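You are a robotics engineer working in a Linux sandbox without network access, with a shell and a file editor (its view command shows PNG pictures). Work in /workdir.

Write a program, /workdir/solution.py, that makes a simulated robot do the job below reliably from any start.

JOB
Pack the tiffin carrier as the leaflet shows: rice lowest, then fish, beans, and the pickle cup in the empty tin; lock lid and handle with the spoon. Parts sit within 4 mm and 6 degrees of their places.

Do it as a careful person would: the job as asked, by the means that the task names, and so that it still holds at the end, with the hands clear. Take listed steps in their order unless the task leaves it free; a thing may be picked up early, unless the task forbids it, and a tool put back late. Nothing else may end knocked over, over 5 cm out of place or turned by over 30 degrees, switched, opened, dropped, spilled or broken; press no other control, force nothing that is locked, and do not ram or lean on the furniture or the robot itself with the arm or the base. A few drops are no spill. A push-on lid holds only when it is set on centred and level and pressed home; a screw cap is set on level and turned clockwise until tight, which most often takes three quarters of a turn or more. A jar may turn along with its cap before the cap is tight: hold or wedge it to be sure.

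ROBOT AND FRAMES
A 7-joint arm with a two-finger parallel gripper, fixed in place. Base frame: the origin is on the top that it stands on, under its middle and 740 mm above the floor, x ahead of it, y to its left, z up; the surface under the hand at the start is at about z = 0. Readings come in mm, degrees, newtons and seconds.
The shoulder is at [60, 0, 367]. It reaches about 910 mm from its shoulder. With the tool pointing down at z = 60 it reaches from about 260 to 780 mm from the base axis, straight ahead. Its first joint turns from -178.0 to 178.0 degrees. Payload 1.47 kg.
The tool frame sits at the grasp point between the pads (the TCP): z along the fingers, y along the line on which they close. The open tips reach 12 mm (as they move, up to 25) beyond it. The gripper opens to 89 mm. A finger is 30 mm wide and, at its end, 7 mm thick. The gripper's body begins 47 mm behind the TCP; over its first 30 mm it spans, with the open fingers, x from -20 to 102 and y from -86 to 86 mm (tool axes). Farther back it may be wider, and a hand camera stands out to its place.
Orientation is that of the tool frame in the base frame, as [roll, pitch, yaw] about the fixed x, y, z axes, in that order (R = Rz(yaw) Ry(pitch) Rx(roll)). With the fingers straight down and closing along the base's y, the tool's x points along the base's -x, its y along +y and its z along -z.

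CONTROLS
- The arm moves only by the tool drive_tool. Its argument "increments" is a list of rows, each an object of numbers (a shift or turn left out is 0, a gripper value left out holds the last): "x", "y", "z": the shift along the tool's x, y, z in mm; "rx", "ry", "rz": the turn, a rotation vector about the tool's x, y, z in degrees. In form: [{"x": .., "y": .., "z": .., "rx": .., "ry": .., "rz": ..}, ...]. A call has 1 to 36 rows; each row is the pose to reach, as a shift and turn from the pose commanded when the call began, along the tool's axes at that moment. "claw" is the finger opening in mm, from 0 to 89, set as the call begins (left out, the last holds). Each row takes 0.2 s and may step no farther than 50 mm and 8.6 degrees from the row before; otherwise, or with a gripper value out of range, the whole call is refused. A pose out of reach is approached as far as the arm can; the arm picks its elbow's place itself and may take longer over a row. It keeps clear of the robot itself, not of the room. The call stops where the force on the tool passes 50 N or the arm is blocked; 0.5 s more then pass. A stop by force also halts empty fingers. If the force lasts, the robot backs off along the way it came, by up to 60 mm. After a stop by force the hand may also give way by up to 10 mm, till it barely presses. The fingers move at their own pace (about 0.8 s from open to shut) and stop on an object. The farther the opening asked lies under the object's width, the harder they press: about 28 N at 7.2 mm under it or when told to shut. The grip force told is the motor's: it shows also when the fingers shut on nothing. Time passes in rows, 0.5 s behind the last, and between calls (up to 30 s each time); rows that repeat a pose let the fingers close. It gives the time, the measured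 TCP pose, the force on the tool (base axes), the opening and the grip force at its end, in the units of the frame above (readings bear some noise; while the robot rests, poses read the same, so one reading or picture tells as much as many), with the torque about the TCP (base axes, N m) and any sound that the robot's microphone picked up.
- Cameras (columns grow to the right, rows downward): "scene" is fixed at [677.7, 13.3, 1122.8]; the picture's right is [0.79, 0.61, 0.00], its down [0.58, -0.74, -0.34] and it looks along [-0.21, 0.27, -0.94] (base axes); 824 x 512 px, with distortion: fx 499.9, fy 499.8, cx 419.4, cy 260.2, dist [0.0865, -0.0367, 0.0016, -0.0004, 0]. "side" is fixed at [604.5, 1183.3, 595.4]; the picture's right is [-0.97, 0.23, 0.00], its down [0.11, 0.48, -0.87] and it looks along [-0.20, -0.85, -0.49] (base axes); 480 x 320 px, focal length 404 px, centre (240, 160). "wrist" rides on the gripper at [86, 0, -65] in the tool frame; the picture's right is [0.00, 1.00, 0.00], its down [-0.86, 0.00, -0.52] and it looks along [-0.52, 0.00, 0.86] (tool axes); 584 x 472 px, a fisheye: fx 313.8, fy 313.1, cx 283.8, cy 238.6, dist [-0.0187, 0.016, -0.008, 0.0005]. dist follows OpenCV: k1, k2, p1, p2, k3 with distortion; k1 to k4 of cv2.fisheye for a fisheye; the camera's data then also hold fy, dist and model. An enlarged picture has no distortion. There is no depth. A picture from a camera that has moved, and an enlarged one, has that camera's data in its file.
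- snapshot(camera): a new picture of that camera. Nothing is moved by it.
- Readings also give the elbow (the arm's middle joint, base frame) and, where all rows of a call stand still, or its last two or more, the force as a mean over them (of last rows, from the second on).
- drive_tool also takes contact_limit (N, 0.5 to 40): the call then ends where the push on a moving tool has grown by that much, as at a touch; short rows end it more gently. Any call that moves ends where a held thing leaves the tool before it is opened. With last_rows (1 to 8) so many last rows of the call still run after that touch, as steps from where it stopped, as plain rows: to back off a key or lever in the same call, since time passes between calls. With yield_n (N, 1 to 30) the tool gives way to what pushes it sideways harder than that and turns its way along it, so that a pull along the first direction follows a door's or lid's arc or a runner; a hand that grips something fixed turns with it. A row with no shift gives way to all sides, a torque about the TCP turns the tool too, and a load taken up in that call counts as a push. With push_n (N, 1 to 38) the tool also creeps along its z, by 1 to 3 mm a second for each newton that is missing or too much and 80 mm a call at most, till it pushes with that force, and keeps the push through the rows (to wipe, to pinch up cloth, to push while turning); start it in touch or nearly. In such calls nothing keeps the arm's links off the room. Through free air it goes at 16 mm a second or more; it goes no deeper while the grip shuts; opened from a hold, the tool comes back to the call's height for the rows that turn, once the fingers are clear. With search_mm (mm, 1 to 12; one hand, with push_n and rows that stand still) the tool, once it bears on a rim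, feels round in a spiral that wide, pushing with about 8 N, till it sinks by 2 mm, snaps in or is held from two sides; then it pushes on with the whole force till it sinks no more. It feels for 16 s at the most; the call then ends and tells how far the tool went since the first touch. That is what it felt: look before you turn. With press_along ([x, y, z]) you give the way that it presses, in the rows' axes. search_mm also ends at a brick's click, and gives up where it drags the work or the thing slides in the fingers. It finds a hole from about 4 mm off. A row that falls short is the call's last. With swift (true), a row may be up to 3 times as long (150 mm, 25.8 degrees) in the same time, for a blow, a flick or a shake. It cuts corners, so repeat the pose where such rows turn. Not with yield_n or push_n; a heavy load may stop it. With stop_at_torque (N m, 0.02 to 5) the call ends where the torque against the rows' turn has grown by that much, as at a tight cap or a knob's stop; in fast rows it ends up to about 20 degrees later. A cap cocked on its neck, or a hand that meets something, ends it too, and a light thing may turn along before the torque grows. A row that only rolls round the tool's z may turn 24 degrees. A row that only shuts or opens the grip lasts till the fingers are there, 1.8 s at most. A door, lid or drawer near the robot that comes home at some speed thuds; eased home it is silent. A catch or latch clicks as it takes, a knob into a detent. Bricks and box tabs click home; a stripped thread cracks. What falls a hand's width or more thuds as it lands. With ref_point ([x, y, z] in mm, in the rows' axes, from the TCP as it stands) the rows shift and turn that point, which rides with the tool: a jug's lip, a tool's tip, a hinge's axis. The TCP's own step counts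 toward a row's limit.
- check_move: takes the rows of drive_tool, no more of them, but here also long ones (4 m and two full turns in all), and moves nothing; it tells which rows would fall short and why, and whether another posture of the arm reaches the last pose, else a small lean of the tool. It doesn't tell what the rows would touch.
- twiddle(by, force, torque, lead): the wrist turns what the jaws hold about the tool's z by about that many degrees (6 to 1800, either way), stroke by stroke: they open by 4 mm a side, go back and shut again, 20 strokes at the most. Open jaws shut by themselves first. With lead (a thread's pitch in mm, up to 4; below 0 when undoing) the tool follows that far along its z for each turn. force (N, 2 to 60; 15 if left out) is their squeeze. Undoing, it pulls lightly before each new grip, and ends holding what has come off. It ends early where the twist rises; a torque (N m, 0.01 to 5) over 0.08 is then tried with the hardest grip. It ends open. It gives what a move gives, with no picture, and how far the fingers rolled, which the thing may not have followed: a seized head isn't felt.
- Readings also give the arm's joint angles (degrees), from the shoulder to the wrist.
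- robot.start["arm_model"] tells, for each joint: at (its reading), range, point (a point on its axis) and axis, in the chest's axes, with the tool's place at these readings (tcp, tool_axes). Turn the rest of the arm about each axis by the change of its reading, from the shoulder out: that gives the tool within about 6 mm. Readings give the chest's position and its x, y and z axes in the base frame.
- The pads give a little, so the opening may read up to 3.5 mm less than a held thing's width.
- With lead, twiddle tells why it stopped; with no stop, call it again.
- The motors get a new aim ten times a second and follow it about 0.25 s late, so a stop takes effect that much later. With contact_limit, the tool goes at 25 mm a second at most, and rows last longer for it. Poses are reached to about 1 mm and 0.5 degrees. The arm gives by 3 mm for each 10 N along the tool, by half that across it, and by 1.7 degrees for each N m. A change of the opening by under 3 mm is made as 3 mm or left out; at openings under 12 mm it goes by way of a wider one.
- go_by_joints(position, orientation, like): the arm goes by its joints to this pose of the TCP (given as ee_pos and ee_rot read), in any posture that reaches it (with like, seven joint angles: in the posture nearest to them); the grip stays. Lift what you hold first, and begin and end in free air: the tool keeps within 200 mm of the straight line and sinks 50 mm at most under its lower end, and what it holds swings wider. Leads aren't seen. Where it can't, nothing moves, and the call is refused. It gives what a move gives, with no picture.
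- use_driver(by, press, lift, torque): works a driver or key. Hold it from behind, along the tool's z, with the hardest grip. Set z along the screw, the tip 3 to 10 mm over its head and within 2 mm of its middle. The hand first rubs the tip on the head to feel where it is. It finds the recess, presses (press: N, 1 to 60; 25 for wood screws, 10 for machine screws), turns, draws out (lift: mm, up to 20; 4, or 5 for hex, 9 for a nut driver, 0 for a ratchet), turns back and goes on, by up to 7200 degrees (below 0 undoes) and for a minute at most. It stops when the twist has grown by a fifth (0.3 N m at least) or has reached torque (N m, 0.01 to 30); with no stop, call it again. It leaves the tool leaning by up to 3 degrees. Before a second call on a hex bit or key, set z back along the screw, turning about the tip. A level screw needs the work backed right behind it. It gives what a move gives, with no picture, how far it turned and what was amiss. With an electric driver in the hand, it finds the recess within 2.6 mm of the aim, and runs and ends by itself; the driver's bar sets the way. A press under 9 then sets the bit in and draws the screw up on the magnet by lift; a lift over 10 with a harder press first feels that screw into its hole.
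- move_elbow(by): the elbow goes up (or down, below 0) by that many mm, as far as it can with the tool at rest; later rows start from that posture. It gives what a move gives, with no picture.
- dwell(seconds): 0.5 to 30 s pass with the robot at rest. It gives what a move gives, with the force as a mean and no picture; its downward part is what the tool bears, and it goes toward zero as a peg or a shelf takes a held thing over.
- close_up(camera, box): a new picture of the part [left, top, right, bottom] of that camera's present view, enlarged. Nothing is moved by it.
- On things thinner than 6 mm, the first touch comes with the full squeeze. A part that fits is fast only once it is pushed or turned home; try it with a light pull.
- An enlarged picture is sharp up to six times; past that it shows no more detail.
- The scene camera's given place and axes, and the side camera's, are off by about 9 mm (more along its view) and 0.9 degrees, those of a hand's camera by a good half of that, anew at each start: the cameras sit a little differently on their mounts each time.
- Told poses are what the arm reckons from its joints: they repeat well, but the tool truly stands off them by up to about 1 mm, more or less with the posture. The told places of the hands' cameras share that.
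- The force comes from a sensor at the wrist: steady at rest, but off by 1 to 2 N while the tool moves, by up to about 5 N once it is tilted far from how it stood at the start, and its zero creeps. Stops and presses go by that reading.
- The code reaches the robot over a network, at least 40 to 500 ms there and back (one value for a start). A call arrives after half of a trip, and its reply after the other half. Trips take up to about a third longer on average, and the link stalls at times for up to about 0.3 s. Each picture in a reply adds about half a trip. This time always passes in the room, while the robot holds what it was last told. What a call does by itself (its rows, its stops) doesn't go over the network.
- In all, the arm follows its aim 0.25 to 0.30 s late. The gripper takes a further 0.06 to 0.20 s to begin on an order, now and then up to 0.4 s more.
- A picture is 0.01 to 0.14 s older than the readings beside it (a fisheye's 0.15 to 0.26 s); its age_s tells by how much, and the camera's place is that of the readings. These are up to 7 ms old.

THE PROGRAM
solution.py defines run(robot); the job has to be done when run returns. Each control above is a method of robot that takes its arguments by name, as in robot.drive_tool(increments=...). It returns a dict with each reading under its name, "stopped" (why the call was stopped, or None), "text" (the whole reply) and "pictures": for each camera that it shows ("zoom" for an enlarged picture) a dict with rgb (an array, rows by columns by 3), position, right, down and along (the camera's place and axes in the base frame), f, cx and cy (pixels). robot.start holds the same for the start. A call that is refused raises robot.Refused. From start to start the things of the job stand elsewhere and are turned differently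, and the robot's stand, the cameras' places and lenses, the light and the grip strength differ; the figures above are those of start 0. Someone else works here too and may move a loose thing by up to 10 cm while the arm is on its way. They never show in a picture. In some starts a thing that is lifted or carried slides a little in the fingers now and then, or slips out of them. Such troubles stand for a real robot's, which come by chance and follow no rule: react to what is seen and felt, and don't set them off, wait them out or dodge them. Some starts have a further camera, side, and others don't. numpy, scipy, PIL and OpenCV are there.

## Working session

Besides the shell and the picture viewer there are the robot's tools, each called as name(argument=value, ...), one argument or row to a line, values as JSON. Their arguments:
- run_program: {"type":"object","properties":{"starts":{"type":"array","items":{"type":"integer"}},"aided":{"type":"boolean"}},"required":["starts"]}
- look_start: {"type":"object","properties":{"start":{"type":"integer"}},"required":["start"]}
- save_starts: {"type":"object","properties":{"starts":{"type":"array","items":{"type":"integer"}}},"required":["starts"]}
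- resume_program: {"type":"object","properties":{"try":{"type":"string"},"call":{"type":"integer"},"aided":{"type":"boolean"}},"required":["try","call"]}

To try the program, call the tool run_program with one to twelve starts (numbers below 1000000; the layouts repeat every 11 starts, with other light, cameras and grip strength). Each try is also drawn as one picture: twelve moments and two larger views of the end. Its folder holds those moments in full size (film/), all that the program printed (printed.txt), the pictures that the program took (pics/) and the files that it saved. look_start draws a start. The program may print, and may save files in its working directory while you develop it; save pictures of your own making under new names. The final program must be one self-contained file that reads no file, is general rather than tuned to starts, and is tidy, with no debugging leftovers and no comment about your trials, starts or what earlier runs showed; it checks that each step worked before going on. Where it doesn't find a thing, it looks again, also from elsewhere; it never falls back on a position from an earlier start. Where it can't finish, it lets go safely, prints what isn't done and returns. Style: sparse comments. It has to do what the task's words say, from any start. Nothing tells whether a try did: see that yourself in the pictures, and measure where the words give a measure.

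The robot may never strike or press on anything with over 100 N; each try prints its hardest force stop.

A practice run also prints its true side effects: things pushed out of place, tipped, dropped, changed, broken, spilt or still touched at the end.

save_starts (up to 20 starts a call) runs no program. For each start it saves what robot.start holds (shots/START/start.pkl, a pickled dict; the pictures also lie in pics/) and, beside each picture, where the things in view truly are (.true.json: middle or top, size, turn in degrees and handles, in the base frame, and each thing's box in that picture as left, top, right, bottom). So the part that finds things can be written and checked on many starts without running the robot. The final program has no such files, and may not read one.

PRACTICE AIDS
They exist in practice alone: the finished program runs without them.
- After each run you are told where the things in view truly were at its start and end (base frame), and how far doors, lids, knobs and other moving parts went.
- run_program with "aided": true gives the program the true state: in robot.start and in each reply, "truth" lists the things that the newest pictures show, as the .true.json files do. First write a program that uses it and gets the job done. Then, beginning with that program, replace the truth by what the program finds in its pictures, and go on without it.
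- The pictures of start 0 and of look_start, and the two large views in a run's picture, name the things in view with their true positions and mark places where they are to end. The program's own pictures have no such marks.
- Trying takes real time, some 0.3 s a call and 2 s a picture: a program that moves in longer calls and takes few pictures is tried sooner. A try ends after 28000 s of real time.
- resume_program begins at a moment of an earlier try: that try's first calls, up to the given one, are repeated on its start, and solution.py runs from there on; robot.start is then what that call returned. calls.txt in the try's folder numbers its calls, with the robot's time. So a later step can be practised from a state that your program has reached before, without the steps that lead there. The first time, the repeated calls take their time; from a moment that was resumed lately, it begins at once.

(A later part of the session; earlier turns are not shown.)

run_program(
  starts=[0,1],
  aided=true,
)

```text
start 0: the program ran to its end; ended at 706 s after 322 calls; force stops 0; side effects: none; picture: runs/012_start0/film.png
truly, at the start (base frame, mm): carrier frame middle [347.0, 258.0, 106.0], turned -38.0 degrees; rice tin middle [556.0, 8.0, 23.0], turned 59.0 degrees; chilli fish tin middle [497.0, 540.0, 23.0], turned -136.0 degrees; bean tin middle [283.0, 82.0, 23.0], turned 65.0 degrees; empty tin middle [268.0, 480.0, 23.0], turned -59.0 degrees; pickle cup middle [407.0, 66.0, 15.0], turned -23.0 degrees; carrier lid middle [266.0, -117.0, 13.0], turned 79.0 degrees; carrying handle middle [263.0, 713.0, 30.0], turned 42.0 degrees; locking spoon middle [519.0, 228.0, 19.0], turned 80.0 degrees; spoon rest middle [517.0, 216.0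, 10.0], turned 80.0 degrees
truly, at the end (base frame, mm): carrier frame middle [347.0, 259.0, 106.0], turned -38.0 degrees; rice tin middle [347.0, 260.0, 27.0], turned -39.0 degrees; chilli fish tin middle [348.0, 259.0, 67.0], turned 142.0 degrees; bean tin middle [347.0, 258.0, 107.0], turned -39.0 degrees; empty tin middle [347.0, 259.0, 147.0], turned 142.0 degrees; pickle cup middle [346.0, 259.0, 144.0], turned -31.0 degrees; carrier lid middle [346.0, 260.0, 177.0], turned 142.0 degrees; carrying handle middle [348.0, 260.0, 207.0], turned -38.0 degrees; locking spoon middle [519.0, 228.0, 19.0], turned 80.0 degrees; spoon rest middle [517.0, 216.0, 10.0], turned 80.0 degrees
0. -34. 141. -24.  50. 102.]
[281 607] measure frame v85 0.71 [347.7 259.    0.2 142.2] ([347.0, 259.0], 0.0, -38.0, 0)
[282 607] seat v86 [-0.2  0.5  0.1 -0.   0.2 -0.2]
[284 616]    move_elbow [ 165.  -11. -150.  128.   12.   39.  -81.]
[285 616] search v87 fisheye spoon 0.95
[286 616] measure spoon v88 0.73 [519.8 230.9   0.3  80. ] ([519.0, 228.0], 15.0, 80.0, 0)
[286 616] take spoon polar [ 32.9 563.3  20.5  47.1  15.    0. ]
[289 630]    move_elbow [ 175.  -73. -116.   84.  -71.   82.   -8.]
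[290 630] measure spoon v89 0.32 [519.3 228.6   0.3  79.8] ([519.0, 228.0], 15.0, 80.0, 0)
Trouble: the spoon has moved.
[292 636]    move_elbow [ 139.  -17. -122.  128.   -3.   38.  -70.]
[293 636] search v90 fisheye spoon 0.93
[294 636] measure spoon v91 0.74 [520.1 231.3   0.3  79.9] ([519.0, 228.0], 15.0, 80.0, 0)
[294 636] take spoon polar [ 32.9 563.8  20.5  47.   15.    0. ]
[297 649]    move_elbow [ 175.  -74. -116.   84.  -72.   82.   -8.]
[298 649] measure spoon v92 0.39 [519.  226.6   0.7  79.8] ([519.0, 228.0], 15.0, 80.0, 0)
Trouble: the spoon has moved.
[300 655]    move_elbow [ 144.  -15. -127.  128.    2.   38.  -73.]
[301 655] search v93 fisheye spoon 0.93
[302 655] measure spoon v94 0.74 [520.1 231.4   0.3  80. ] ([519.0, 228.0], 15.0, 80.0, 0)
[302 655] take spoon polar [ 32.9 563.8  20.5  47.1  15.    0. ]
[305 668]    move_elbow [ 176.  -74. -116.   84.  -71.   82.   -8.]
[306 668] measure spoon v95 0.33 [519.3 228.5   0.4  79.7] ([519.0, 228.0], 15.0, 80.0, 0)
Trouble: the spoon has moved.
[308 674]    move_elbow [ 138.  -17. -122.  128.   -2.   38.  -70.]
[309 674] search v96 fisheye spoon 0.93
[310 674] measure spoon v97 0.73 [520.1 231.3   0.3  80. ] ([519.0, 228.0], 15.0, 80.0, 0)
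[310 674] take spoon polar [ 32.9 563.7  20.5  47.1  15.    0. ]
[313 686]    move_elbow [ 175.  -74. -116.   84.  -72.   82.   -8.]
[314 686] measure spoon v98 0.33 [520.5 226.9   0.4  80. ] ([519.0, 228.0], 15.0, 80.0, 0)
Trouble: the spoon has moved.
[316 693]    move_elbow [ 157.  -12. -141.  128.    9.   39.  -79.]
[317 693] search v99 fisheye spoon 0.94
[318 693] measure spoon v100 0.73 [519.9 231.2   0.3  80. ] ([519.0, 228.0], 15.0, 80.0, 0)
[318 693] take spoon polar [ 32.9 563.5  20.5  47.1  15.    0. ]
[321 706]    move_elbow [ 175.  -74. -116.   84.  -72.   82.   -8.]
[322 706] measure spoon v101 0.37 [519.3 228.5   0.5  79.8] ([519.0, 228.0], 15.0, 80.0, 0)
Trouble: the spoon has moved.
Not done (the spoon has moved): spoon
[322 706] real time 573

start 1: the program ran to its end; ended at 937 s after 288 calls; force stops 0; side effects: none; picture: runs/012_start1/film.png
truly, at the start (base frame, mm): carrier frame middle [442.0, -19.0, 106.0], turned -41.0 degrees; rice tin middle [382.0, -203.0, 23.0], turned 146.0 degrees; chilli fish tin middle [682.0, 58.0, 23.0], turned 20.0 degrees; bean tin middle [259.0, -111.0, 23.0], turned 49.0 degrees; empty tin middle [532.0, 160.0, 23.0], turned -66.0 degrees; pickle cup middle [318.0, -296.0, 15.0], turned -68.0 degrees; carrier lid middle [151.0, -312.0, 13.0], turned -131.0 degrees; carrying handle middle [676.0, 308.0, 30.0], turned -178.0 degrees; locking spoon middle [557.0, -99.0, 19.0], turned 53.0 degrees; spoon rest middle [549.0, -109.0, 10.0], turned 53.0 degrees
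truly, at the end (base frame, mm): carrier frame middle [442.0, -19.0, 106.0], turned -41.0 degrees; rice tin middle [442.0, -19.0, 27.0], turned 139.0 degrees; chilli fish tin middle [442.0, -19.0, 67.0], turned -41.0 degrees; bean tin middle [442.0, -19.0, 107.0], turned -41.0 degrees; empty tin middle [443.0, -19.0, 147.0], turned -41.0 degrees; pickle cup middle [102.0, -96.0, 15.0], turned -53.0 degrees; carrier lid middle [151.0, -312.0, 13.0], turned -131.0 degrees; carrying handle middle [676.0, 308.0, 30.0], turned -178.0 degrees; locking spoon middle [557.0, -99.0, 19.0], turned 53.0 degrees; small pickle crock middle [-311.0, -42.0, 60.0], turned 45.0 degrees
rame 0.71 cup 0.27 lid 0.27 handle 0.87 spoon 0.91 leaflet 0.59
[259 795]    go_by_joints [-79. -21. -22. 134. -12.  46.   9.]
[261 795] search v109 fisheye frame 0.34 cup 0.41 lid 0.13 handle 0.40 spoon 0.21 leaflet 0.03
[261 795] search v110 radial frame 0.83 cup 0.27 lid 0.79 handle 0.86 spoon 0.92 leaflet 0.59
[264 816] search v111 fisheye frame 0.36 cup 0.36 lid 0.21 handle 0.46 spoon 0.89 leaflet 0.03
[264 816] search v112 radial frame 0.83 cup 0.27 lid 0.80 handle 0.87 spoon 0.92 leaflet 0.60
[264 816] survey {'frame': ([246.0, -304.0], 0), 'cup': ([106.0, -108.0], 0), 'spoon': ([558.0, -100.0], 52), 'handle': ([680.0, 310.0], 176), 'lid': ([150.0, -316.0], 0), 'leaflet': ([422.0, 320.0], 44)}
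[266 840]    move_elbow [-57. -20.  31. 159.  -1.  64. 157.]
[267 840] search v113 fisheye cup 0.32
[268 840] measure cup v114 0.22 [ 243.4 -176.2    0.     0. ] ([102.0, -96.0], 0.0, -53.0, 0)
[269 840] measure cup v115 0.21 [249.9 -57.1   0.1   0. ] ([102.0, -96.0], 0.0, -53.0, 0)
[271 848]    go_by_joints [-53. -22. -23. 135. -13.  46.  10.]
[273 848] search v116 fisheye frame 0.40 cup 0.49 lid 0.80 handle 0.49 spoon 0.71 leaflet 0.04
[273 848] search v117 radial frame 0.83 cup 0.27 lid 0.79 handle 0.87 spoon 0.92 leaflet 0.60
[276 868] search v118 fisheye frame 0.51 cup 0.39 lid 0.23 handle 0.52 spoon 0.91 leaflet 0.03
[276 868] search v119 radial frame 0.71 cup 0.27 lid 0.27 handle 0.86 spoon 0.92 leaflet 0.59
[278 893]    go_by_joints [-128.  -21.   22.  134.   12.   46.   -9.]
[280 893] search v120 fisheye frame 0.36 cup 0.41 lid 0.14 handle 0.40 spoon 0.21 leaflet 0.03
[280 893] search v121 radial frame 0.83 cup 0.27 lid 0.79 handle 0.86 spoon 0.91 leaflet 0.59
[282 914]    go_by_joints [-75. -21.  15. 135.   8.  45.  -6.]
[284 914] search v122 fisheye frame 0.36 cup 0.36 lid 0.21 handle 0.44 spoon 0.88 leaflet 0.03
[284 914] search v123 radial frame 0.82 cup 0.27 lid 0.80 handle 0.86 spoon 0.92 leaflet 0.60
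[284 914] survey {'frame': ([246.0, -304.0], 0), 'cup': ([102.0, -112.0], 0), 'spoon': ([558.0, -100.0], 52), 'handle': ([680.0, 310.0], 176), 'lid': ([150.0, -316.0], 0), 'leaflet': ([422.0, 320.0], 44)}
[286 936] search v124 fisheye cup 0.31
[287 936] measure cup v125 0.18 [ -35.5 -163.6    0.1    0. ] ([102.0, -96.0], 0.0, -53.0, 0)
[288 936] measure cup v126 0.22 [  71.2 -259.     0.     0. ] ([102.0, -96.0], 0.0, -53.0, 0)
Trouble: the cup is not to be seen.
Not done (the cup is not to be seen): cup, lid, handle, spoon
[288 936] real time 917
```

```bash
cd /workdir; head -c 16000 runs/012_start0/printed.txt
```

```text
[3 9]    go_by_joints [ 41. -20. -16. 134.  -9.  46.   6.]
[5 9] search v2 fisheye frame 0.61 rice 0.69 fish 0.58 beans 0.79 empty 0.50 cup 0.92 lid 0.54 handle 0.43 spoon 0.94 leaflet 0.06
[5 9] search v3 radial frame 0.44 rice 0.80 fish 0.64 beans 0.82 empty 0.54 cup 0.91 lid 0.82 handle 0.70 spoon 0.91 leaflet 0.20
[8 30] search v4 fisheye frame 0.74 rice 0.47 fish 0.45 beans 0.60 empty 0.54 cup 0.25 lid 0.35 handle 0.85 spoon 0.44 leaflet 0.31
[8 30] search v5 radial frame 0.55 rice 0.79 fish 0.63 beans 0.82 empty 0.50 cup 0.91 lid 0.81 handle 0.70 spoon 0.91 leaflet 0.56
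[10 55]    go_by_joints [-25. -21.  21. 134.  12.  46.  -9.]
[12 55] search v6 fisheye frame 0.49 rice 0.78 fish 0.39 beans 0.81 empty 0.39 cup 0.94 lid 0.80 handle 0.33 spoon 0.91 leaflet 0.05
[12 55] search v7 radial frame 0.53 rice 0.77 fish 0.63 beans 0.58 empty 0.53 cup 0.28 lid 0.39 handle 0.69 spoon 0.90 leaflet 0.72
[14 77]    go_by_joints [ 23. -21.  18. 134.  10.  46.  -7.]
[16 77] search v8 fisheye frame 0.85 rice 0.57 fish 0.54 beans 0.84 empty 0.67 cup 0.59 lid 0.36 handle 0.89 spoon 0.88 leaflet 0.20
[16 77] search v9 radial frame 0.53 rice 0.79 fish 0.63 beans 0.83 empty 0.39 cup 0.91 lid 0.82 handle 0.70 spoon 0.91 leaflet 0.26
[16 77] survey {'frame': ([350.0, 260.0], 0), 'spoon': ([522.0, 228.0], 80), 'cup': ([410.0, 64.0], 0), 'lid': ([270.0, -120.0], 0), 'beans': ([286.0, 80.0], 0), 'rice': ([562.0, 8.0], 0), 'handle': ([262.0, 716.0], 40), 'fish': ([498.0, 548.0], 0), 'empty': ([270.0, 484.0], 0), 'leaflet': ([58.0, 484.0], 84)}
[18 98]    move_elbow [ 31. -27.  25. 141.  -2.  60.  73.]
[19 98] search v10 fisheye frame 0.79
[20 98] measure frame v11 0.61 [351.4 258.1   1.3 142.9] ([347.0, 258.0], 0.0, -38.0, 0)
[29 118] calib [ 1.1  3.6  3.5  2.5 -1.1  2.6] [347.9 258.2   0.  142.6]
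[31 124] search v16 fisheye rice 0.75
[32 124] measure rice v17 0.79 [557.1   8.2   0.4  59.8] ([556.0, 8.0], 0.0, 59.0, 0)
[32 124] take rice polar [  4.  457.3  54.   55.8   0.    0. ]
[35 132] measure rice v18 0.71 [557.2   8.7   0.3  59.8] ([556.0, 8.0], 0.0, 59.0, 0)
[42 143] grasp rice v19 d=1.1 off [ 0.3 -0.3 -0.   0.6 -0.2 -0. ] at [556.    9.3  19.2  60.    0.5   0.6] ([556.0, 9.0], 19.0, 60.0, 0) F [ 0.  -0.2 -2.4] w 5.6
[44 151] measure frame v20 0.63 [347.8 258.5   0.  142.7] ([347.0, 258.0], 0.0, -38.0, 0)
[45 151] grasp rice v21 d=7.8 off [-0.3 -0.1  7.1  0.3  0.5 -1.1] at [280.2 250.  259.7 -36.5  -0.8  -0.2] ([279.0, 251.0], 259.0, -37.0, 1) F [ 0.1 -0.1 -2.1] w 5.6
[49 158] grasp rice v22 d=0.4 off [-0.2  0.1  7.3  0.3  0.6 -1.2] at [347.4 259.  221.7 -37.5   0.2  -0.1] ([347.0, 259.0], 221.0, -38.0, 1) F [ 0.  -0.2 -2.2] w 5.6
[55 177]   ! drive_tool stopped in row 9: the force on the tool changed by as much as was asked; the commanded pose now lies on the row's line, as far along as the tool got [] [376.6, 296.7, 64.0] F [0.1, -0.4, -1.9] w 5.6 q [ 50.  26.  -6. 135.  10.  20.  74.]
[55 177] let go rice [  0.6  -0.2   2.8 179.9   0.   -0.1] F [ 0.1 -0.4 -1.9] q [ 50.  26.  -6. 135.  10.  20.  74.]
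[59 187] measure frame v23 0.70 [347.7 258.6   0.  142.6] ([347.0, 259.0], 0.0, -38.0, 0)
[60 187] seat v24 [-0.9  0.3  0.  -0.1 -0.3 -0.6]
[62 192] search v25 fisheye fish 0.70
[63 192] measure fish v26 0.83 [498.2 540.6   0.8  44.7] ([497.0, 540.0], 0.0, -136.0, 0)
[63 192] take fish polar [ 47.1 692.3  54.   -2.4   0.    0. ]
[66 198] measure fish v27 0.80 [498.4 540.2   0.3  44.5] ([497.0, 540.0], 0.0, -136.0, 0)
[73 210] grasp fish v28 d=1.1 off [-0.1  0.4 -0.1 -0.1  0.5  0.4] at [498.9 540.4  19.9  44.1  -0.2  -0. ] ([498.0, 540.0], 19.0, -136.0, 0) F [-0.3 -0.2 -2.3] w 5.6
[75 217] measure frame v29 0.66 [347.9 259.2   0.2 142.5] ([347.0, 259.0], 0.0, -38.0, 0)
[76 217] grasp fish v30 d=1.7 off [ 0.   0.3  0.3 -0.6  0.1 -0.3] at [334.6 326.6 265.9 -36.9   0.6  -0.4] ([335.0, 326.0], 266.0, 142.0, 0) F [-0.2  0.1 -1.5] w 5.6
[80 224] grasp fish v31 d=8.2 off [-0.4 -0.   7.8 -1.   0.1 -0.1] at [347.6 259.8 214.5 -37.5  -0.3  -0.4] ([348.0, 260.0], 215.0, 142.0, 1) F [-0.1  0.  -1.7] w 5.6
[84 228] grasp fish v32 d=0.5 off [-0.1  0.2  7.6 -1.  -0.1 -0.2] at [347.7 259.9 222.2 -37.4   0.2  -0. ] ([348.0, 259.0], 223.0, 142.0, 0) F [-0.1  0.  -2. ] w 5.6
[90 246]   ! drive_tool stopped in row 8: the force on the tool changed by as much as was asked; the commanded pose now lies on the row's line, as far along as the tool got [] [319.2, 221.2, 104.5] F [-0.1, -0.1, -2.0] w 5.6 q [ 55.   6. -14. 156.   7.  16.  73.]
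[90 246] let go fish [   0.3   -0.    43.1 -179.8    0.3    0.3] F [-0.1 -0.1 -2. ] q [ 55.   6. -14. 156.   7.  16.  73.]
[94 254] measure frame v33 0.74 [347.4 258.8   0.  142.3] ([347.0, 259.0], 0.0, -38.0, 0)
[95 254] seat v34 [ 0.6  0.4  0.2 -0.1  0.   0. ]
[97 264]    move_elbow [  23.  -20.  -23.  155.    2.   54. -139.]
[98 264] search v35 fisheye beans 0.81
[99 264] measure beans v36 0.92 [283.8  81.2   0.3  65.5] ([283.0, 82.0], 0.0, 65.0, 0)
[99 264] take beans polar [ 13.  274.   54.   52.5   0.    0. ]
[102 271] measure beans v37 0.85 [283.9  81.4  -0.1  65.4] ([283.0, 82.0], 0.0, 65.0, 0)
[109 282] grasp beans v38 d=1.8 off [ 0.6  0.9 -0.1  0.1  0.2 -0.8] at [284.1  80.7  19.5  66.3  -0.1   0.1] ([283.0, 81.0], 20.0, 66.0, 0) F [-0.2 -0.2 -1.8] w 5.6
[111 290] measure frame v39 0.70 [347.6 258.7  -0.5 142. ] ([347.0, 259.0], 0.0, -38.0, 0)
[112 290] grasp beans v40 d=4.6 off [ 0.8 -0.   3.3 -0.4  0.1 -1.7] at [337.2 326.  264.5 -36.9   0.3  -0.2] ([337.0, 326.0], 265.0, -38.0, 0) F [-0.2 -0.3 -1.5] w 5.6
[116 297] grasp beans v41 d=0.7 off [ 1.   0.   3.6 -0.5 -0.1 -1.6] at [348.3 258.8 221.8 -38.4   0.3  -0. ] ([348.0, 258.0], 223.0, -39.0, 0) F [-0.3  0.  -1.5] w 5.6
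[122 313]   ! drive_tool stopped in row 9: the force on the tool changed by as much as was asked; the commanded pose now lies on the row's line, as far along as the tool got [] [317.9, 221.9, 140.7] F [-0.1, -0.2, -1.4] w 5.6 q [ -7.  -3.  48. 156.   5.  25.  76.]
[122 313] let go beans [   0.    -0.    83.1 -180.     0.2   -0. ] F [-0.1 -0.2 -1.4] q [ -7.  -3.  48. 156.   5.  25.  76.]
[126 323]    move_elbow [ 37. -27.  20. 141.  -5.  60.  76.]
[127 323] measure frame v42 0.74 [347.6 259.   -0.2 142.3] ([347.0, 259.0], 0.0, -38.0, 0)
[128 323] seat v43 [ 0.6 -0.4  0.2 -0.   0.  -0.7]
[130 328] search v44 fisheye empty 0.36
[131 328] measure empty v45 0.85 [269.2 480.8   0.9 121.4] ([268.0, 480.0], 0.0, -59.0, 0)
[131 328] take empty polar [ 69.7 486.2  54.   51.7   0.    0. ]
[134 334] measure empty v46 0.73 [269.1 481.3   0.2 121.6] ([268.0, 480.0], 0.0, -59.0, 0)
[141 346] grasp empty v47 d=2.2 off [-0.6  0.2  1.6 -0.9 -0.  -1.4] at [269.  483.   18.8 123.4  -0.1  -0.6] ([268.0, 482.0], 19.0, -57.0, 0) F [ 0.2  0.  -0.7] w 5.6
[144 356] measure frame v48 0.66 [347.2 258.8  -0.  142.2] ([347.0, 259.0], 0.0, -38.0, 0)
[145 356] grasp empty v49 d=0.7 off [-0.7 -0.2  1.6 -1.1  0.2 -1.3] at [258.  180.  237.3 -37.7  -0.2  -0.4] ([258.0, 181.0], 238.0, 142.0, 1) F [ 0.  -0.1 -0.6] w 5.6
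[149 364] grasp empty v50 d=0.3 off [-0.5 -0.3  1.7 -1.1  0.3 -1.4] at [347.9 258.2 221.7 -37.9  -0.2  -0.1] ([347.0, 259.0], 222.0, 142.0, 1) F [-0.3 -0.3 -0.7] w 5.6
[155 379]   ! drive_tool stopped in row 10: the force on the tool changed by as much as was asked; the commanded pose now lies on the row's line, as far along as the tool got [] [377.1, 295.8, 177.8] F [-0.6, 0.0, 0.8] w 5.6 q [ 26.   7.  17. 136.  -3.  36.  84.]
[155 379] let go empty [  -0.8   -0.1  122.5 -179.9   -0.2   -0.4] F [-0.6  0.   0.8] q [ 26.   7.  17. 136.  -3.  36.  84.]
[159 386] measure frame v51 0.73 [347.8 259.1   0.2 142.3] ([347.0, 259.0], 0.0, -38.0, 0)
[160 386] seat v52 [-0.2  0.1  0.3  0.   0.2 -0.3]
[162 394]    move_elbow [ 14. -20. -22. 158.  10.  38. -85.]
[163 394] search v53 fisheye cup 0.94
[164 394] measure cup v54 0.78 [408.3  64.8   0.1   0. ] ([407.0, 66.0], 0.0, -23.0, 0)
[164 394] take cup polar [ 10.5 354.3  36.  -10.5   0.    0. ]
[167 400] measure cup v55 0.68 [409.   65.6   0.7   0. ] ([407.0, 66.0], 0.0, -23.0, 0)
[174 412] grasp cup v56 d=0.8 off [ 0.6 -0.  -0.3 -0.2 -0.7 -0. ] at [409.1  65.9  20.2   0.1   0.7  -0.2] ([408.0, 66.0], 20.0, -23.0, 0) F [-0.4 -0.2 -0.5] w 47.6
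[176 418] measure frame v57 0.70 [347.6 258.2  -0.3 142.2] ([347.0, 259.0], 0.0, -38.0, 0)
[177 418] grasp cup v58 d=0.6 off [ 1.1  0.2 -0.4 -0.2 -0.3  0. ] at [324.6 227.2 266.8  -7.7  -0.2  -0.3] ([323.0, 227.0], 266.0, -31.0, 1) F [-0.3 -0.3 -0.5] w 47.6
[181 424] grasp cup v59 d=0.1 off [ 1.1  0.1 -0.4 -0.1 -0.4  0. ] at [348.4 258.3 222.2  -7.8   0.1   0.4] ([346.0, 259.0], 221.0, -31.0, 0) F [-0.2 -0.3 -0.5] w 47.6
[187 439]   ! drive_tool stopped in row 8: the force on the tool changed by as much as was asked; the commanded pose now lies on the row's line, as far along as the tool got [] [346.6, 258.7, 165.1] F [-0.3, -0.4, 0.8] w 47.6 q [ 26.   1.  16. 146.  -1.  32.  51.]
[187 439] let go cup [  -0.1   -0.3  129.5 -150.    -0.2   -0. ] F [-0.3 -0.4  0.8] q [ 26.   1.  16. 146.  -1.  32.  51.]
[191 446] measure frame v60 0.75 [347.6 258.9  -0.  142.3] ([347.0, 259.0], 0.0, -38.0, 0)
[192 446] seat v61 [-1.2 -0.7 -0.   0.1 -0.1  0. ]
[194 453] search v62 fisheye lid 0.87
[195 453] measure lid v63 0.85 [ 267.6 -118.3    0.4   79. ] ([266.0, -117.0], 0.0, 79.0, 0)
[195 453] take lid polar [-29.7 238.9  39.  -11.3   0.    0. ]
[198 461] measure lid v64 0.84 [ 267.2 -117.9    0.1   78.9] ([266.0, -117.0], 0.0, 79.0, 0)
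[205 473] grasp lid v65 d=0.7 off [-0.7  0.3  0.   0.4  0.3  0.1] at [ 266.8 -117.2   19.6   78.8   -0.1   -0.4] ([266.0, -117.0], 20.0, 79.0, 0) F [-0.2  0.2 -0.6] w 17.6
[206 477]   ! drive_tool stopped in row 10: the held thing left the tool; the commanded pose is now the measured one [] [342.1, -38.1, 186.1] F [-0.4, -0.1, 0.0] w 0.0 q [  0. -22.  -9. 164.  -6.  38.  17.]
Trouble: the arm was stopped.
[208 481] search v66 fisheye lid 0.88
[209 481] measure lid v67 0.87 [329.8 -57.2   0.3 103.5] ([329.0, -56.0], 0.0, 103.0, 0)
[209 481] take lid polar [-12.  275.8  39.   -4.5   0.    0. ]
[212 489] measure lid v68 0.85 [329.6 -57.2   0.3 103.4] ([329.0, -56.0], 0.0, 103.0, 0)
[219 501] grasp lid v69 d=1.9 off [-0.9  0.5 -0.4  0.1  0.3 -0.9] at [329.2 -57.6  19.6 103.8  -0.   -0.2] ([328.0, -57.0], 19.0, 104.0, 0) F [-0.3 -0.1 -0.6] w 17.6
[221 507] measure frame v70 0.74 [347.6 258.5  -0.2 142.2] ([347.0, 259.0], 0.0, -38.0, 0)
[222 507] grasp lid v71 d=0.6 off [-0.8  0.3 -0.7 -0.   0.3 -1.1] at [339.2 219.2 267.2 142.4   0.6  -0.3] ([338.0, 219.0], 266.0, 142.0, 0) F [-0.4 -0.2 -0.6] w 17.6
[226 514] grasp lid v72 d=2.7 off [ 0.5  0.5 -0.7  0.   0.2 -2.6] at [348.7 259.7 222.2 143.8  -0.2  -0.2] ([348.0, 260.0], 221.0, 144.0, 0) F [-0.3 -0.2 -0.5] w 17.6
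[230 518] grasp lid v73 d=0.4 off [ 0.8  0.6 -0.8  0.1  0.2 -2.4] at [347.2 258.3 221.4 141.9  -0.2  -0.2] ([346.0, 258.0], 221.0, 142.0, 0) F [-0.3 -0.2 -0.7] w 17.6
[236 531]   ! drive_tool stopped in row 8: the force on the tool changed by as much as was asked; the commanded pose now lies on the row's line, as far along as the tool got [] [346.7, 258.6, 203.0] F [-0.3, -0.2, 0.4] w 17.6 q [ 14.  -5.  28. 144.   4.  40.  20.]
[236 531] let go lid [ -0.2  -0.  164.8   0.1   0.   -0.2] F [-0.3 -0.2  0.4] q [ 14.  -5.  28. 144.   4.  40.  20.]
[240 540]    move_elbow [ 32. -28.  24. 141.  -2.  60.  73.]
[241 540] measure frame v74 0.71 [347.6 258.8   0.3 142.3] ([347.0, 259.0], 0.0, -38.0, 0)
[242 540] seat v75 [ 1.3 -0.8 -0.  -0.2 -0.   0.6]
[244 548]    move_elbow [72. 37.  3. 88. -3. 41.  2.]
[245 548] search v76 fisheye handle 0.94
[246 548] measure handle v77 0.59 [263.  713.2   0.5  42.4] ([263.0, 713.0], 0.0, 42.0, 0)
[246 548] take handle polar [ 74.2 738.7  65.6 -31.9 -14.    0. ]
[249 554] measure handle v78 0.73 [263.6 713.1   0.6  42.6] ([263.0, 713.0], 0.0, 42.0, 0)
[256 565] grasp handle v79 d=2.2 off [-1.1  0.3  0.3 -0.5  0.9 -0.7] at [263.8 712.7  19.6  43.2  -0.7  -0.5] ([262.0, 712.0], 20.0, 43.0, 0) F [-0.5  0.1 -0.4] w 16.8
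[258 573] measure frame v80 0.66 [348.2 258.8   0.2 142.3] ([347.0, 259.0], 0.0, -38.0, 0)
[259 573] grasp handle v81 d=3.2 off [-1.5 -0.6  0.1  1.3  1.2 -1. ] at [378.9 326.1 266.5 -36.9  -0.3   1.8] ([377.0, 325.0], 265.0, -38.0, 4) F [-0.8 -0.5 -0.8] w 16.8
[263 580] grasp handle v82 d=1.2 off [-1.5 -0.6 -0.3  1.1  1.2 -0.1] at [348.2 258.3 222.  -38.4   0.1  -0.1] ([347.0, 258.0], 221.0, -39.0, 2) F [-0.8 -0.6 -1.1] w 16.8
[267 585] grasp handle v83 d=1.0 off [-1.9 -0.7  0.1  1.3  1.6  0.1] at [348.  259.3 222.1 -38.   -0.3   0.1] ([347.0, 259.0], 222.0, -38.0, 2) F [-0.9 -0.6 -0.9] w 16.8
[271 589] grasp handle v84 d=0.5 off [-2.3 -0.7  0.   1.1  1.8 -0. ] at [347.9 258.5 222.2 -37.5   0.1  -0.5] ([347.0, 258.0], 222.0, -38.0, 1) F [-1.  -0.7 -0.9] w 16.8
[277 601]   ! drive_tool stopped in row 7: the force on the tool changed by as much as was asked; the commanded pose now lies on the row's line, as far along as the tool got [] [346.7, 259.4, 243.3] F [-1.1, -0.5, 0.1] w 16.8 q [ 82. -10. -34. 141. -24.  50. 102.]
[277 601] let go handle [  0.4  -0.2 177.2 179.8  -0.    0. ] F [-1.1 -0.5  0.1] q [ 82. -10. -34. 141. -24.  50. 102.]
[281 607] measure frame v85 0.71 [347.7 259.    0.2 142.2] ([347.0, 259.0], 0.0, -38.0, 0)
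[282 607] seat v86 [-0.2  0.5  0.1 -0.   0.2 -0.2]
[284 616]    move_elbow [ 165.  -11. -150.  128.   12.   39.  -81.]
[285 616] search v87 fisheye spoon 0.95
[286 616] measure spoon v88 0.73 [519.8 230.9   0.3  80. ] ([519.0, 228.0], 15.0, 80.0, 0)
[286 616] take spoon polar [ 32.9 563.3  20.5  47.1  15.    0. ]
[289 630]    move_elbow [ 175.  -73. -116.   84.  -71.   82.   -8.]
[290 630] measure spoon v89 0.32 [519.3 228.6   0.3  79.8] ([519.0, 228.0], 15.0, 80.0, 0)
Trouble: the spoon has moved.
[292 636]    move_elbow [ 139.  -17. -122.  128.   -3.   38.  -70.]
[293 636] search v90 fisheye spoon 0.93
[294 636] measure spoon v91 0.74 [520.1 231.3   0.3  79.9] ([519.0, 228.0], 15.0, 80.0, 0)
[294 636] take spoon polar [ 32.9 563.8  20.5  47.   15.    0. ]
[297 649]    move_elbow [ 175.  -74. -116.   84.  -72.   82.   -8.]
[298 649] measure spoon v92 0.39 [519.  226.6   0.7  79.8] ([519.0, 228.0], 15.0, 80.0, 0)
Trouble: the spoon has moved.
[300 655]    move_elbow [ 144.  -15. -127.  128.    2.   38.  -73.]
[301 655] search v93 fisheye spoon 0.93
[302 655] measure spoon v94 0.74 [520.1 231.4   0.3  80. ] ([519.0, 228.0], 15.0, 80.0, 0)
[302 655] take spoon polar [ 32.9 563.8  20.5  47.1  15.    0. ]
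[305 668]    move_elbow [ 176.  -74. -116.   84.  -71.   82.   -8.]
[306 668] measure spoon v95 0.33 [519.3 228.5   0.4  79.7] ([519.0, 228.0], 15.0, 80.0, 0)
Trouble: the spoon has moved.
[308 674]    move_elbow [ 138.  -17. -122.  128.   -2.   38.  -70.]
[309 674] search v96 fisheye spoon 0.93
[310 674] measure spoon v97 0.73 [520.1 231.3   0.3  80. ] ([519.0, 228.0], 15.0, 80.0, 0)
[310 674] take spoon polar [ 32.9 563.7  20.5  47.1  15.    0. ]
[313 686]    move_elbow [ 175.  -74. -116.   84.  -72.   82.   -8.]
[314 686] measure spoon v98 0.33 [520.5 226.9   0.4  80. ] ([519.0, 228.0], 15.0, 80.0, 0)
Trouble: the spoon has moved.
[316 693]    move_elbow [ 157.  -12. -141.  128.    9.   39.  -79.]
[317 693] search v99 fisheye spoon 0.94
[318 693] measure spoon v100 0.73 [519.9 231.2   0.3  80. ] ([519.0, 228.0], 15.0, 80.0, 0)
[318 693] take spoon polar [ 32.9 563.5  20.5  47.1  15.    0. ]
[321 706]    move_elbow [ 175.  -74. -116.   84.  -72.   82.   -8.]
[322 706] measure spoon v101 0.37 [519.3 228.5   0.5  79.8] ([519.0, 228.0], 15.0, 80.0, 0)
Trouble: the spoon has moved.
Not done (the spoon has moved): spoon
[322 706] real time 573
```

```bash
cd /workdir; head -c 13000 runs/012_start1/printed.txt
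```

```text
[4 8] search v2 fisheye frame 0.68 rice 0.63 fish 0.75 beans 0.87 empty 0.65 cup 0.93 lid 0.26 handle 0.92 spoon 0.91 leaflet 0.04
[4 8] search v3 radial frame 0.76 rice 0.61 fish 0.73 beans 0.26 empty 0.71 cup 0.94 lid 0.79 handle 0.87 spoon 0.93 leaflet 0.58
[4 8] survey {'frame': ([442.0, -20.0], 0), 'cup': ([314.0, -304.0], 0), 'spoon': ([558.0, -100.0], 52), 'handle': ([674.0, 308.0], 0), 'beans': ([262.0, -116.0], 0), 'lid': ([142.0, -320.0], 0), 'fish': ([686.0, 60.0], 0), 'empty': ([534.0, 164.0], 0), 'rice': ([382.0, -204.0], 0), 'leaflet': ([422.0, 320.0], 44)}
[6 29] search v4 fisheye frame 0.83
[7 29] measure frame v5 0.62 [444.1 -21.4   1.7 139.4] ([442.0, -19.0], 0.0, -41.0, 0)
[16 50] calib [ 0.6  1.6  4.  -0.6 -1.3  7.4] [441.6 -19.2   0.  138.7]
[18 58]    move_elbow [-14. -17. -36. 154.   7.  36. -81.]
[19 58] search v10 fisheye rice 0.81
[20 58] measure rice v11 0.86 [ 382.2 -203.8    0.7  146.3] ([382.0, -203.0], 0.0, 146.0, 0)
[20 58] take rice polar [-39.4 383.   54.    5.7   0.    0. ]
[23 65] measure rice v12 0.79 [ 382.2 -203.9   -0.   146.2] ([382.0, -203.0], 0.0, 146.0, 0)
[30 77] grasp rice v13 d=1.9 off [-0.5  0.7  1.   0.3 -0.6  0.5] at [ 381.7 -204.3   18.8  146.    -0.5   -0.3] ([382.0, -204.0], 19.0, 146.0, 0) F [-0.3  0.1 -2.6] w 5.5
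[32 84] measure frame v14 0.60 [441.7 -19.    0.1 138.6] ([442.0, -19.0], 0.0, -41.0, 0)
[33 84] grasp rice v15 d=1.0 off [-0.1  0.4  0.3  0.1 -0.9  0.4] at [479.9  55.4 267.3 138.7  -0.6   0.2] ([480.0, 55.0], 267.0, 139.0, 1) F [-0.2 -0.1 -2.6] w 5.5
[37 91] grasp rice v16 d=0.4 off [-0.2  0.4 -0.  -0.1 -0.9  0.4] at [441.5 -19.5 222.2 138.7   0.    0.2] ([442.0, -20.0], 221.0, 139.0, 1) F [-0.1  0.1 -2.4] w 5.5
[43 111]   ! drive_tool stopped in row 9: the force on the tool changed by as much as was asked; the commanded pose now lies on the row's line, as far along as the tool got [] [411.0, -54.8, 57.9] F [-0.1, 0.2, -2.0] w 5.5 q [  0.  19.  -7. 152.  11.   9.  24.]
[43 111] let go rice [-0.4  0.1  4.   0.1  0.  -0. ] F [-0.1  0.2 -2. ] q [  0.  19.  -7. 152.  11.   9.  24.]
[47 120] measure frame v17 0.69 [441.5 -19.   -0.3 138.6] ([442.0, -19.0], 0.0, -41.0, 0)
[48 120] seat v18 [-0.6 -0.3  0.1  0.   0.1  0.1]
[50 125] search v19 fisheye fish 0.73
[51 125] measure fish v20 0.90 [682.1  57.6   0.1  20.2] ([682.0, 58.0], 0.0, 20.0, 0)
[51 125] take fish polar [  1.2 638.6  54.   19.    0.    0. ]
[54 131] measure fish v21 0.83 [682.2  57.8   0.   20. ] ([682.0, 58.0], 0.0, 20.0, 0)
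[61 143] grasp fish v22 d=1.5 off [ 0.5  0.4  1.1  0.1 -0.  -0.7] at [681.6  57.6  19.   21.2   0.2   0. ] ([681.0, 58.0], 19.0, 21.0, 1) F [ 0.2  0.2 -2.1] w 5.5
[63 150] measure frame v23 0.67 [441.6 -19.   -0.4 138.5] ([442.0, -19.0], 0.0, -41.0, 0)
[64 150] grasp fish v24 d=0.8 off [ 0.5  0.6  0.8  0.1 -0.5 -0.9] at [434.7  49.6 267.6 -41.4   0.7   0.1] ([435.0, 49.0], 267.0, -41.0, 0) F [ 0.5  0.2 -2. ] w 5.5
[67 156] grasp fish v25 d=0.4 off [ 0.3  0.4  0.7 -0.1 -0.6 -0.9] at [441.4 -19.  222.2 -41.5  -0.   -0.1] ([442.0, -19.0], 221.0, -41.0, 1) F [ 0.5  0.5 -2. ] w 5.5
[73 174]   ! drive_tool stopped in row 9: the force on the tool changed by as much as was asked; the commanded pose now lies on the row's line, as far along as the tool got [] [410.8, -53.7, 98.5] F [0.3, 0.3, -1.1] w 5.5 q [ -5.   9.  -3. 153.   0.  17.  34.]
[73 174] let go fish [  -0.1   -0.2   43.5 -179.9   -0.    -0.3] F [ 0.3  0.3 -1.1] q [ -5.   9.  -3. 153.   0.  17.  34.]
[77 182] measure frame v26 0.66 [441.4 -19.2  -0.3 138.6] ([442.0, -19.0], 0.0, -41.0, 0)
[78 182] seat v27 [ 0.3  0.5  0.3 -0.1  0.1 -0. ]
[80 188] search v28 fisheye beans 0.83
[81 188] measure beans v29 0.89 [ 259.5 -111.6    0.    48.9] ([259.0, -111.0], 0.0, 49.0, 0)
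[81 188] take beans polar [-31.2 275.1  54.   80.2   0.    0. ]
[85 198] measure beans v30 0.84 [ 259.7 -111.5   -0.    48.7] ([259.0, -111.0], 0.0, 49.0, 0)
[92 210] grasp beans v31 d=0.6 off [-0.1  0.2  0.3  0.3 -0.2  0.4] at [ 260.2 -111.4   19.9   48.6    0.1    0.3] ([260.0, -112.0], 20.0, 49.0, 0) F [ 0.3 -0.2 -1.8] w 5.5
[94 218] measure frame v32 0.56 [441.6 -19.1  -0.1 138.7] ([442.0, -19.0], 0.0, -41.0, 0)
[95 218] grasp beans v33 d=1.2 off [-0.   0.8  0.5  0.1 -0.8  0.1] at [479.7  55.  266.8 -41.3   0.9   0. ] ([480.0, 55.0], 266.0, -41.0, 1) F [ 0.2 -0.3 -1.7] w 5.5
[99 225] grasp beans v34 d=0.5 off [ 0.1  0.5  0.1 -0.1 -0.7  0.2] at [441.9 -19.7 222.3 -41.7  -0.3   0.1] ([442.0, -20.0], 221.0, -42.0, 1) F [ 0.4 -0.3 -1.7] w 5.5
[105 241]   ! drive_tool stopped in row 8: the force on the tool changed by as much as was asked; the commanded pose now lies on the row's line, as far along as the tool got [] [410.8, -54.4, 137.8] F [-0.1, -0.1, -1.3] w 5.5 q [  3.   1. -12. 153.  -0.  25.  33.]
[105 241] let go beans [ -0.2  -0.   83.7 179.9   0.   -0.1] F [-0.1 -0.1 -1.3] q [  3.   1. -12. 153.  -0.  25.  33.]
[109 249] measure frame v35 0.67 [441.5 -19.1  -0.3 138.6] ([442.0, -19.0], 0.0, -41.0, 0)
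[110 249] seat v36 [ 0.1  0.3  0.1 -0.1  0.1  0.1]
[112 254] search v37 fisheye empty 0.63
[113 254] measure empty v38 0.88 [531.8 160.3   0.6 114.4] ([532.0, 160.0], 0.0, -66.0, 0)
[113 254] take empty polar [ 18.2 451.1  54.  -83.8   0.    0. ]
[116 262] measure empty v39 0.74 [531.2 160.    0.  114.3] ([532.0, 160.0], 0.0, -66.0, 0)
[123 274] grasp empty v40 d=3.0 off [-0.2  0.3  3.   1.1 -0.   0.2] at [531.2 160.4  18.2 114.1   0.2  -1. ] ([530.0, 160.0], 19.0, -66.0, 0) F [ 0.4 -0.1 -0.7] w 5.5
[125 279] measure frame v41 0.58 [441.9 -18.9  -0.  138.7] ([442.0, -19.0], 0.0, -41.0, 0)
[126 279] grasp empty v42 d=1.7 off [ 0.2  0.3  2.1  0.7 -0.9 -0.1] at [480.1  55.9 267.5 138.6  -1.2   0.4] ([481.0, 55.0], 267.0, -41.0, 1) F [ 0.4  0.  -0.6] w 5.5
[130 286] grasp empty v43 d=0.6 off [-0.   0.6  2.2  0.6 -0.8 -0.1] at [441.2 -19.2 221.9 138.7   0.2   0.2] ([441.0, -20.0], 221.0, -41.0, 1) F [ 0.6  0.2 -0.5] w 5.5
[136 301]   ! drive_tool stopped in row 11: the force on the tool changed by as much as was asked; the commanded pose now lies on the row's line, as far along as the tool got [] [411.5, -54.1, 178.7] F [0.4, 0.0, 0.7] w 5.5 q [  8.  -6. -16. 152.  -4.  34.  36.]
[136 301] let go empty [  0.   -0.4 122.6   0.   -0.4  -0.1] F [0.4 0.  0.7] q [  8.  -6. -16. 152.  -4.  34.  36.]
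[140 309] measure frame v44 0.65 [441.4 -19.    0.3 138.7] ([442.0, -19.0], 0.0, -41.0, 0)
[141 309] seat v45 [-0.6 -0.6  0.3  0.2 -0.3  0.1]
[143 315] search v46 fisheye cup 0.96
[144 315] measure cup v47 0.71 [ 317.7 -296.2    0.4    0. ] ([318.0, -296.0], 0.0, -68.0, 0)
[144 315] take cup polar [-49.  392.6  36.  -11.    0.    0. ]
[147 321] measure cup v48 0.73 [ 317.8 -296.7    0.6    0. ] ([318.0, -296.0], 0.0, -68.0, 0)
[154 332] grasp cup v49 d=0.7 off [ 0.3  0.3  0.3 -0.3 -0.8 -0.1] at [ 316.9 -296.5   19.5    0.1    0.7    0.5] ([317.0, -296.0], 19.0, -68.0, 0) F [ 0.7  0.  -0.5] w 47.5
[155 337]   ! drive_tool stopped in row 17: the held thing left the tool; the commanded pose is now the measured one ['heard: thud'] [400.6, -104.8, 284.9] F [0.8, -0.3, 0.6] w 37.6 q [ 16. -23. -31. 144. -14.  56.  19.]
Trouble: the arm was stopped.
[157 342]    move_elbow [  2. -23. -38. 158.  -0.  37. -77.]
[158 342] search v50 fisheye cup 0.53
[159 342] measure cup v51 0.56 [103.6 -96.4   0.1   0. ] ([102.0, -96.0], 0.0, -53.0, 0)
Trouble: the cup is out of reach.
[162 354]    move_elbow [-53. -22.  30. 161.   1.  65. 157.]
[163 354] search v52 fisheye cup 0.32
[164 354] measure cup v53 0.19 [245.  -43.8   0.    0. ] ([102.0, -96.0], 0.0, -53.0, 0)
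[165 354] measure cup v54 0.24 [ 228.8 -191.     0.1    0. ] ([102.0, -96.0], 0.0, -53.0, 0)
[169 362] search v55 fisheye frame 0.39 cup 0.42 lid 0.46 handle 0.93 spoon 0.92 leaflet 0.05
[169 362] search v56 radial frame 0.82 cup 0.27 lid 0.79 handle 0.87 spoon 0.92 leaflet 0.59
[172 381] search v57 fisheye frame 0.38 cup 0.25 lid 0.27 handle 0.92 spoon 0.54 leaflet 0.30
[172 381] search v58 radial frame 0.83 cup 0.27 lid 0.79 handle 0.86 spoon 0.91 leaflet 0.55
[175 402] search v59 fisheye frame 0.38 cup 0.31 lid 0.23 handle 0.48 spoon 0.89 leaflet 0.04
[175 402] search v60 radial frame 0.71 cup 0.27 lid 0.38 handle 0.87 spoon 0.92 leaflet 0.60
[178 421] search v61 fisheye frame 0.60 cup 0.34 lid 0.25 handle 0.74 spoon 0.91 leaflet 0.09
[178 421] search v62 radial frame 0.83 cup 0.27 lid 0.79 handle 0.86 spoon 0.91 leaflet 0.28
[178 421] survey {'frame': ([232.0, -306.0], 0), 'cup': ([114.0, -96.0], 0), 'spoon': ([558.0, -100.0], 52), 'handle': ([678.0, 304.0], 0), 'lid': ([136.0, -322.0], 0), 'leaflet': ([422.0, 320.0], 44)}
[181 443] search v63 fisheye cup 0.32
[182 443] measure cup v64 0.21 [251.1 -29.1   0.    0. ] ([102.0, -96.0], 0.0, -53.0, 0)
[183 443] measure cup v65 0.20 [ 253.8 -166.8    0.1    0. ] ([102.0, -96.0], 0.0, -53.0, 0)
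[185 451]    go_by_joints [-54. -22. -24. 135. -13.  46.  10.]
[187 451] search v66 fisheye frame 0.42 cup 0.47 lid 0.75 handle 0.49 spoon 0.68 leaflet 0.04
[187 451] search v67 radial frame 0.83 cup 0.27 lid 0.80 handle 0.86 spoon 0.92 leaflet 0.60
[190 471] search v68 fisheye frame 0.48 cup 0.35 lid 0.22 handle 0.51 spoon 0.90 leaflet 0.03
[190 471] search v69 radial frame 0.71 cup 0.27 lid 0.27 handle 0.86 spoon 0.92 leaflet 0.59
[192 493]    go_by_joints [-88. -21. -16. 135.  -8.  45.   6.]
[194 493] search v70 fisheye frame 0.36 cup 0.42 lid 0.15 handle 0.39 spoon 0.20 leaflet 0.04
[194 493] search v71 radial frame 0.83 cup 0.27 lid 0.79 handle 0.87 spoon 0.91 leaflet 0.60
[197 513] search v72 fisheye frame 0.39 cup 0.41 lid 0.50 handle 0.50 spoon 0.88 leaflet 0.03
[197 513] search v73 radial frame 0.82 cup 0.27 lid 0.79 handle 0.86 spoon 0.91 leaflet 0.60
[197 513] survey {'frame': ([236.0, -310.0], 0), 'cup': ([106.0, -108.0], 0), 'spoon': ([558.0, -100.0], 52), 'handle': ([680.0, 310.0], 176), 'lid': ([140.0, -322.0], 0), 'leaflet': ([422.0, 320.0], 44)}
[199 536]    move_elbow [-40. -18.  13. 159.  -7.  65. 162.]
[200 536] search v74 fisheye cup 0.32
[201 536] measure cup v75 0.20 [250.4 -59.4   0.    0. ] ([102.0, -96.0], 0.0, -53.0, 0)
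[202 536] measure cup v76 0.23 [ 238.2 -166.1   -0.1    0. ] ([102.0, -96.0], 0.0, -53.0, 0)
Trouble: the cup is not to be seen.
[204 538] search v77 fisheye cup 0.32
[205 538] measure cup v78 0.17 [247.4 -56.2   0.    0. ] ([102.0, -96.0], 0.0, -53.0, 0)
[206 538] measure cup v79 0.22 [ 237.7 -166.2   -0.     0. ] ([102.0, -96.0], 0.0, -53.0, 0)
[208 547]    go_by_joints [-104.  -21.   22.  135.   12.   46.   -9.]
[210 547] search v80 fisheye frame 0.42 cup 0.46 lid 0.76 handle 0.51 spoon 0.68 leaflet 0.04
[210 547] search v81 radial frame 0.82 cup 0.27 lid 0.79 handle 0.87 spoon 0.91 leaflet 0.60
[212 569]    go_by_joints [-19. -20. -19. 134. -11.  46.   8.]
[214 569] search v82 fisheye frame 0.46 cup 0.36 lid 0.24 handle 0.53 spoon 0.91 leaflet 0.03
[214 569] search v83 radial frame 0.71 cup 0.27 lid 0.27 handle 0.86 spoon 0.92 leaflet 0.60
[216 592]    go_by_joints [-84. -21. -19. 134. -10.  46.   7.]
[218 592] search v84 fisheye frame 0.35 cup 0.44 lid 0.14 handle 0.42 spoon 0.22 leaflet 0.03
[218 592] search v85 radial frame 0.83 cup 0.27 lid 0.80 handle 0.86 spoon 0.92 leaflet 0.59
[221 613] search v86 fisheye frame 0.37 cup 0.39 lid 0.46 handle 0.47 spoon 0.88 leaflet 0.03
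[221 613] search v87 radial frame 0.82 cup 0.27 lid 0.80 handle 0.86 spoon 0.92 leaflet 0.60
[221 613] survey {'frame': ([246.0, -304.0], 0), 'cup': ([106.0, -108.0], 0), 'spoon': ([558.0, -100.0], 52), 'handle': ([680.0, 310.0], 176), 'lid': ([150.0, -316.0], 0), 'leaflet': ([422.0, 320.0], 44)}
[223 637]    move_elbow [-57. -20.  30. 159.  -1.  64. 157.]
[224 637] search v88 fisheye cup 0.32
[225 637] measure cup v89 0.21 [245.5 -56.    0.    0. ] ([102.0, -96.0], 0.0, -53.0, 0)
[226 637] measure cup v90 0.22 [ 238.7 -175.7    0.     0. ] ([102.0, -96.0], 0.0, -53.0, 0)
[228 646]    go_by_joints [-97. -21.  17. 135.   9.  45.  -7.]
[230 646] search v91 fisheye frame 0.39 cup 0.50 lid 0.83 handle 0.49 spoon 0.74 leaflet 0.05
[230 646] search v92 radial frame 0.82 cup 0.27 lid 0.79 handle 0.87 spoon 0.92 leaflet 0.60
[232 668]    go_by_joints [-19. -20. -17. 134. -10.  46.   8.]
[234 668] search v93 fisheye frame 0.49 cup 0.38 lid 0.23 handle 0.50 spoon 0.91 leaflet 0.03
[234 668] search v94 radial frame 0.71 cup 0.27 lid 0.27 handle 0.86 spoon 0.92 leaflet 0.60
[236 692]    go_by_joints [-128.  -21.   22.  134.   12.   46.   -9.]
[238 692] search v95 fisheye frame 0.36 cup 0.41 lid 0.14 handle 0.39 spoon 0.21 leaflet 0.03
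[238 692] search v96 radial frame 0.83 cup 0.27 lid 0.80 handle 0.86 spoon 0.92 leaflet 0.59
[240 716]    go_by_joints [-36. -21. -20. 135. -12.  45.   9.]
[242 716] search v97 fisheye frame 0.37 cup 0.39 lid 0.23 handle 0.43 spoon 0.88 leaflet 0.03
[242 716] search v98 radial frame 0.83 cup 0.27 lid 0.79 handle 0.87 spoon 0.92 leaflet 0.60
[242 716] survey {'frame': ([246.0, -304.0], 0), 'cup': ([106.0, -108.0], 0), 'spoon': ([558.0, -100.0], 52), 'handle': ([680.0, 310.0], 176), 'li
```

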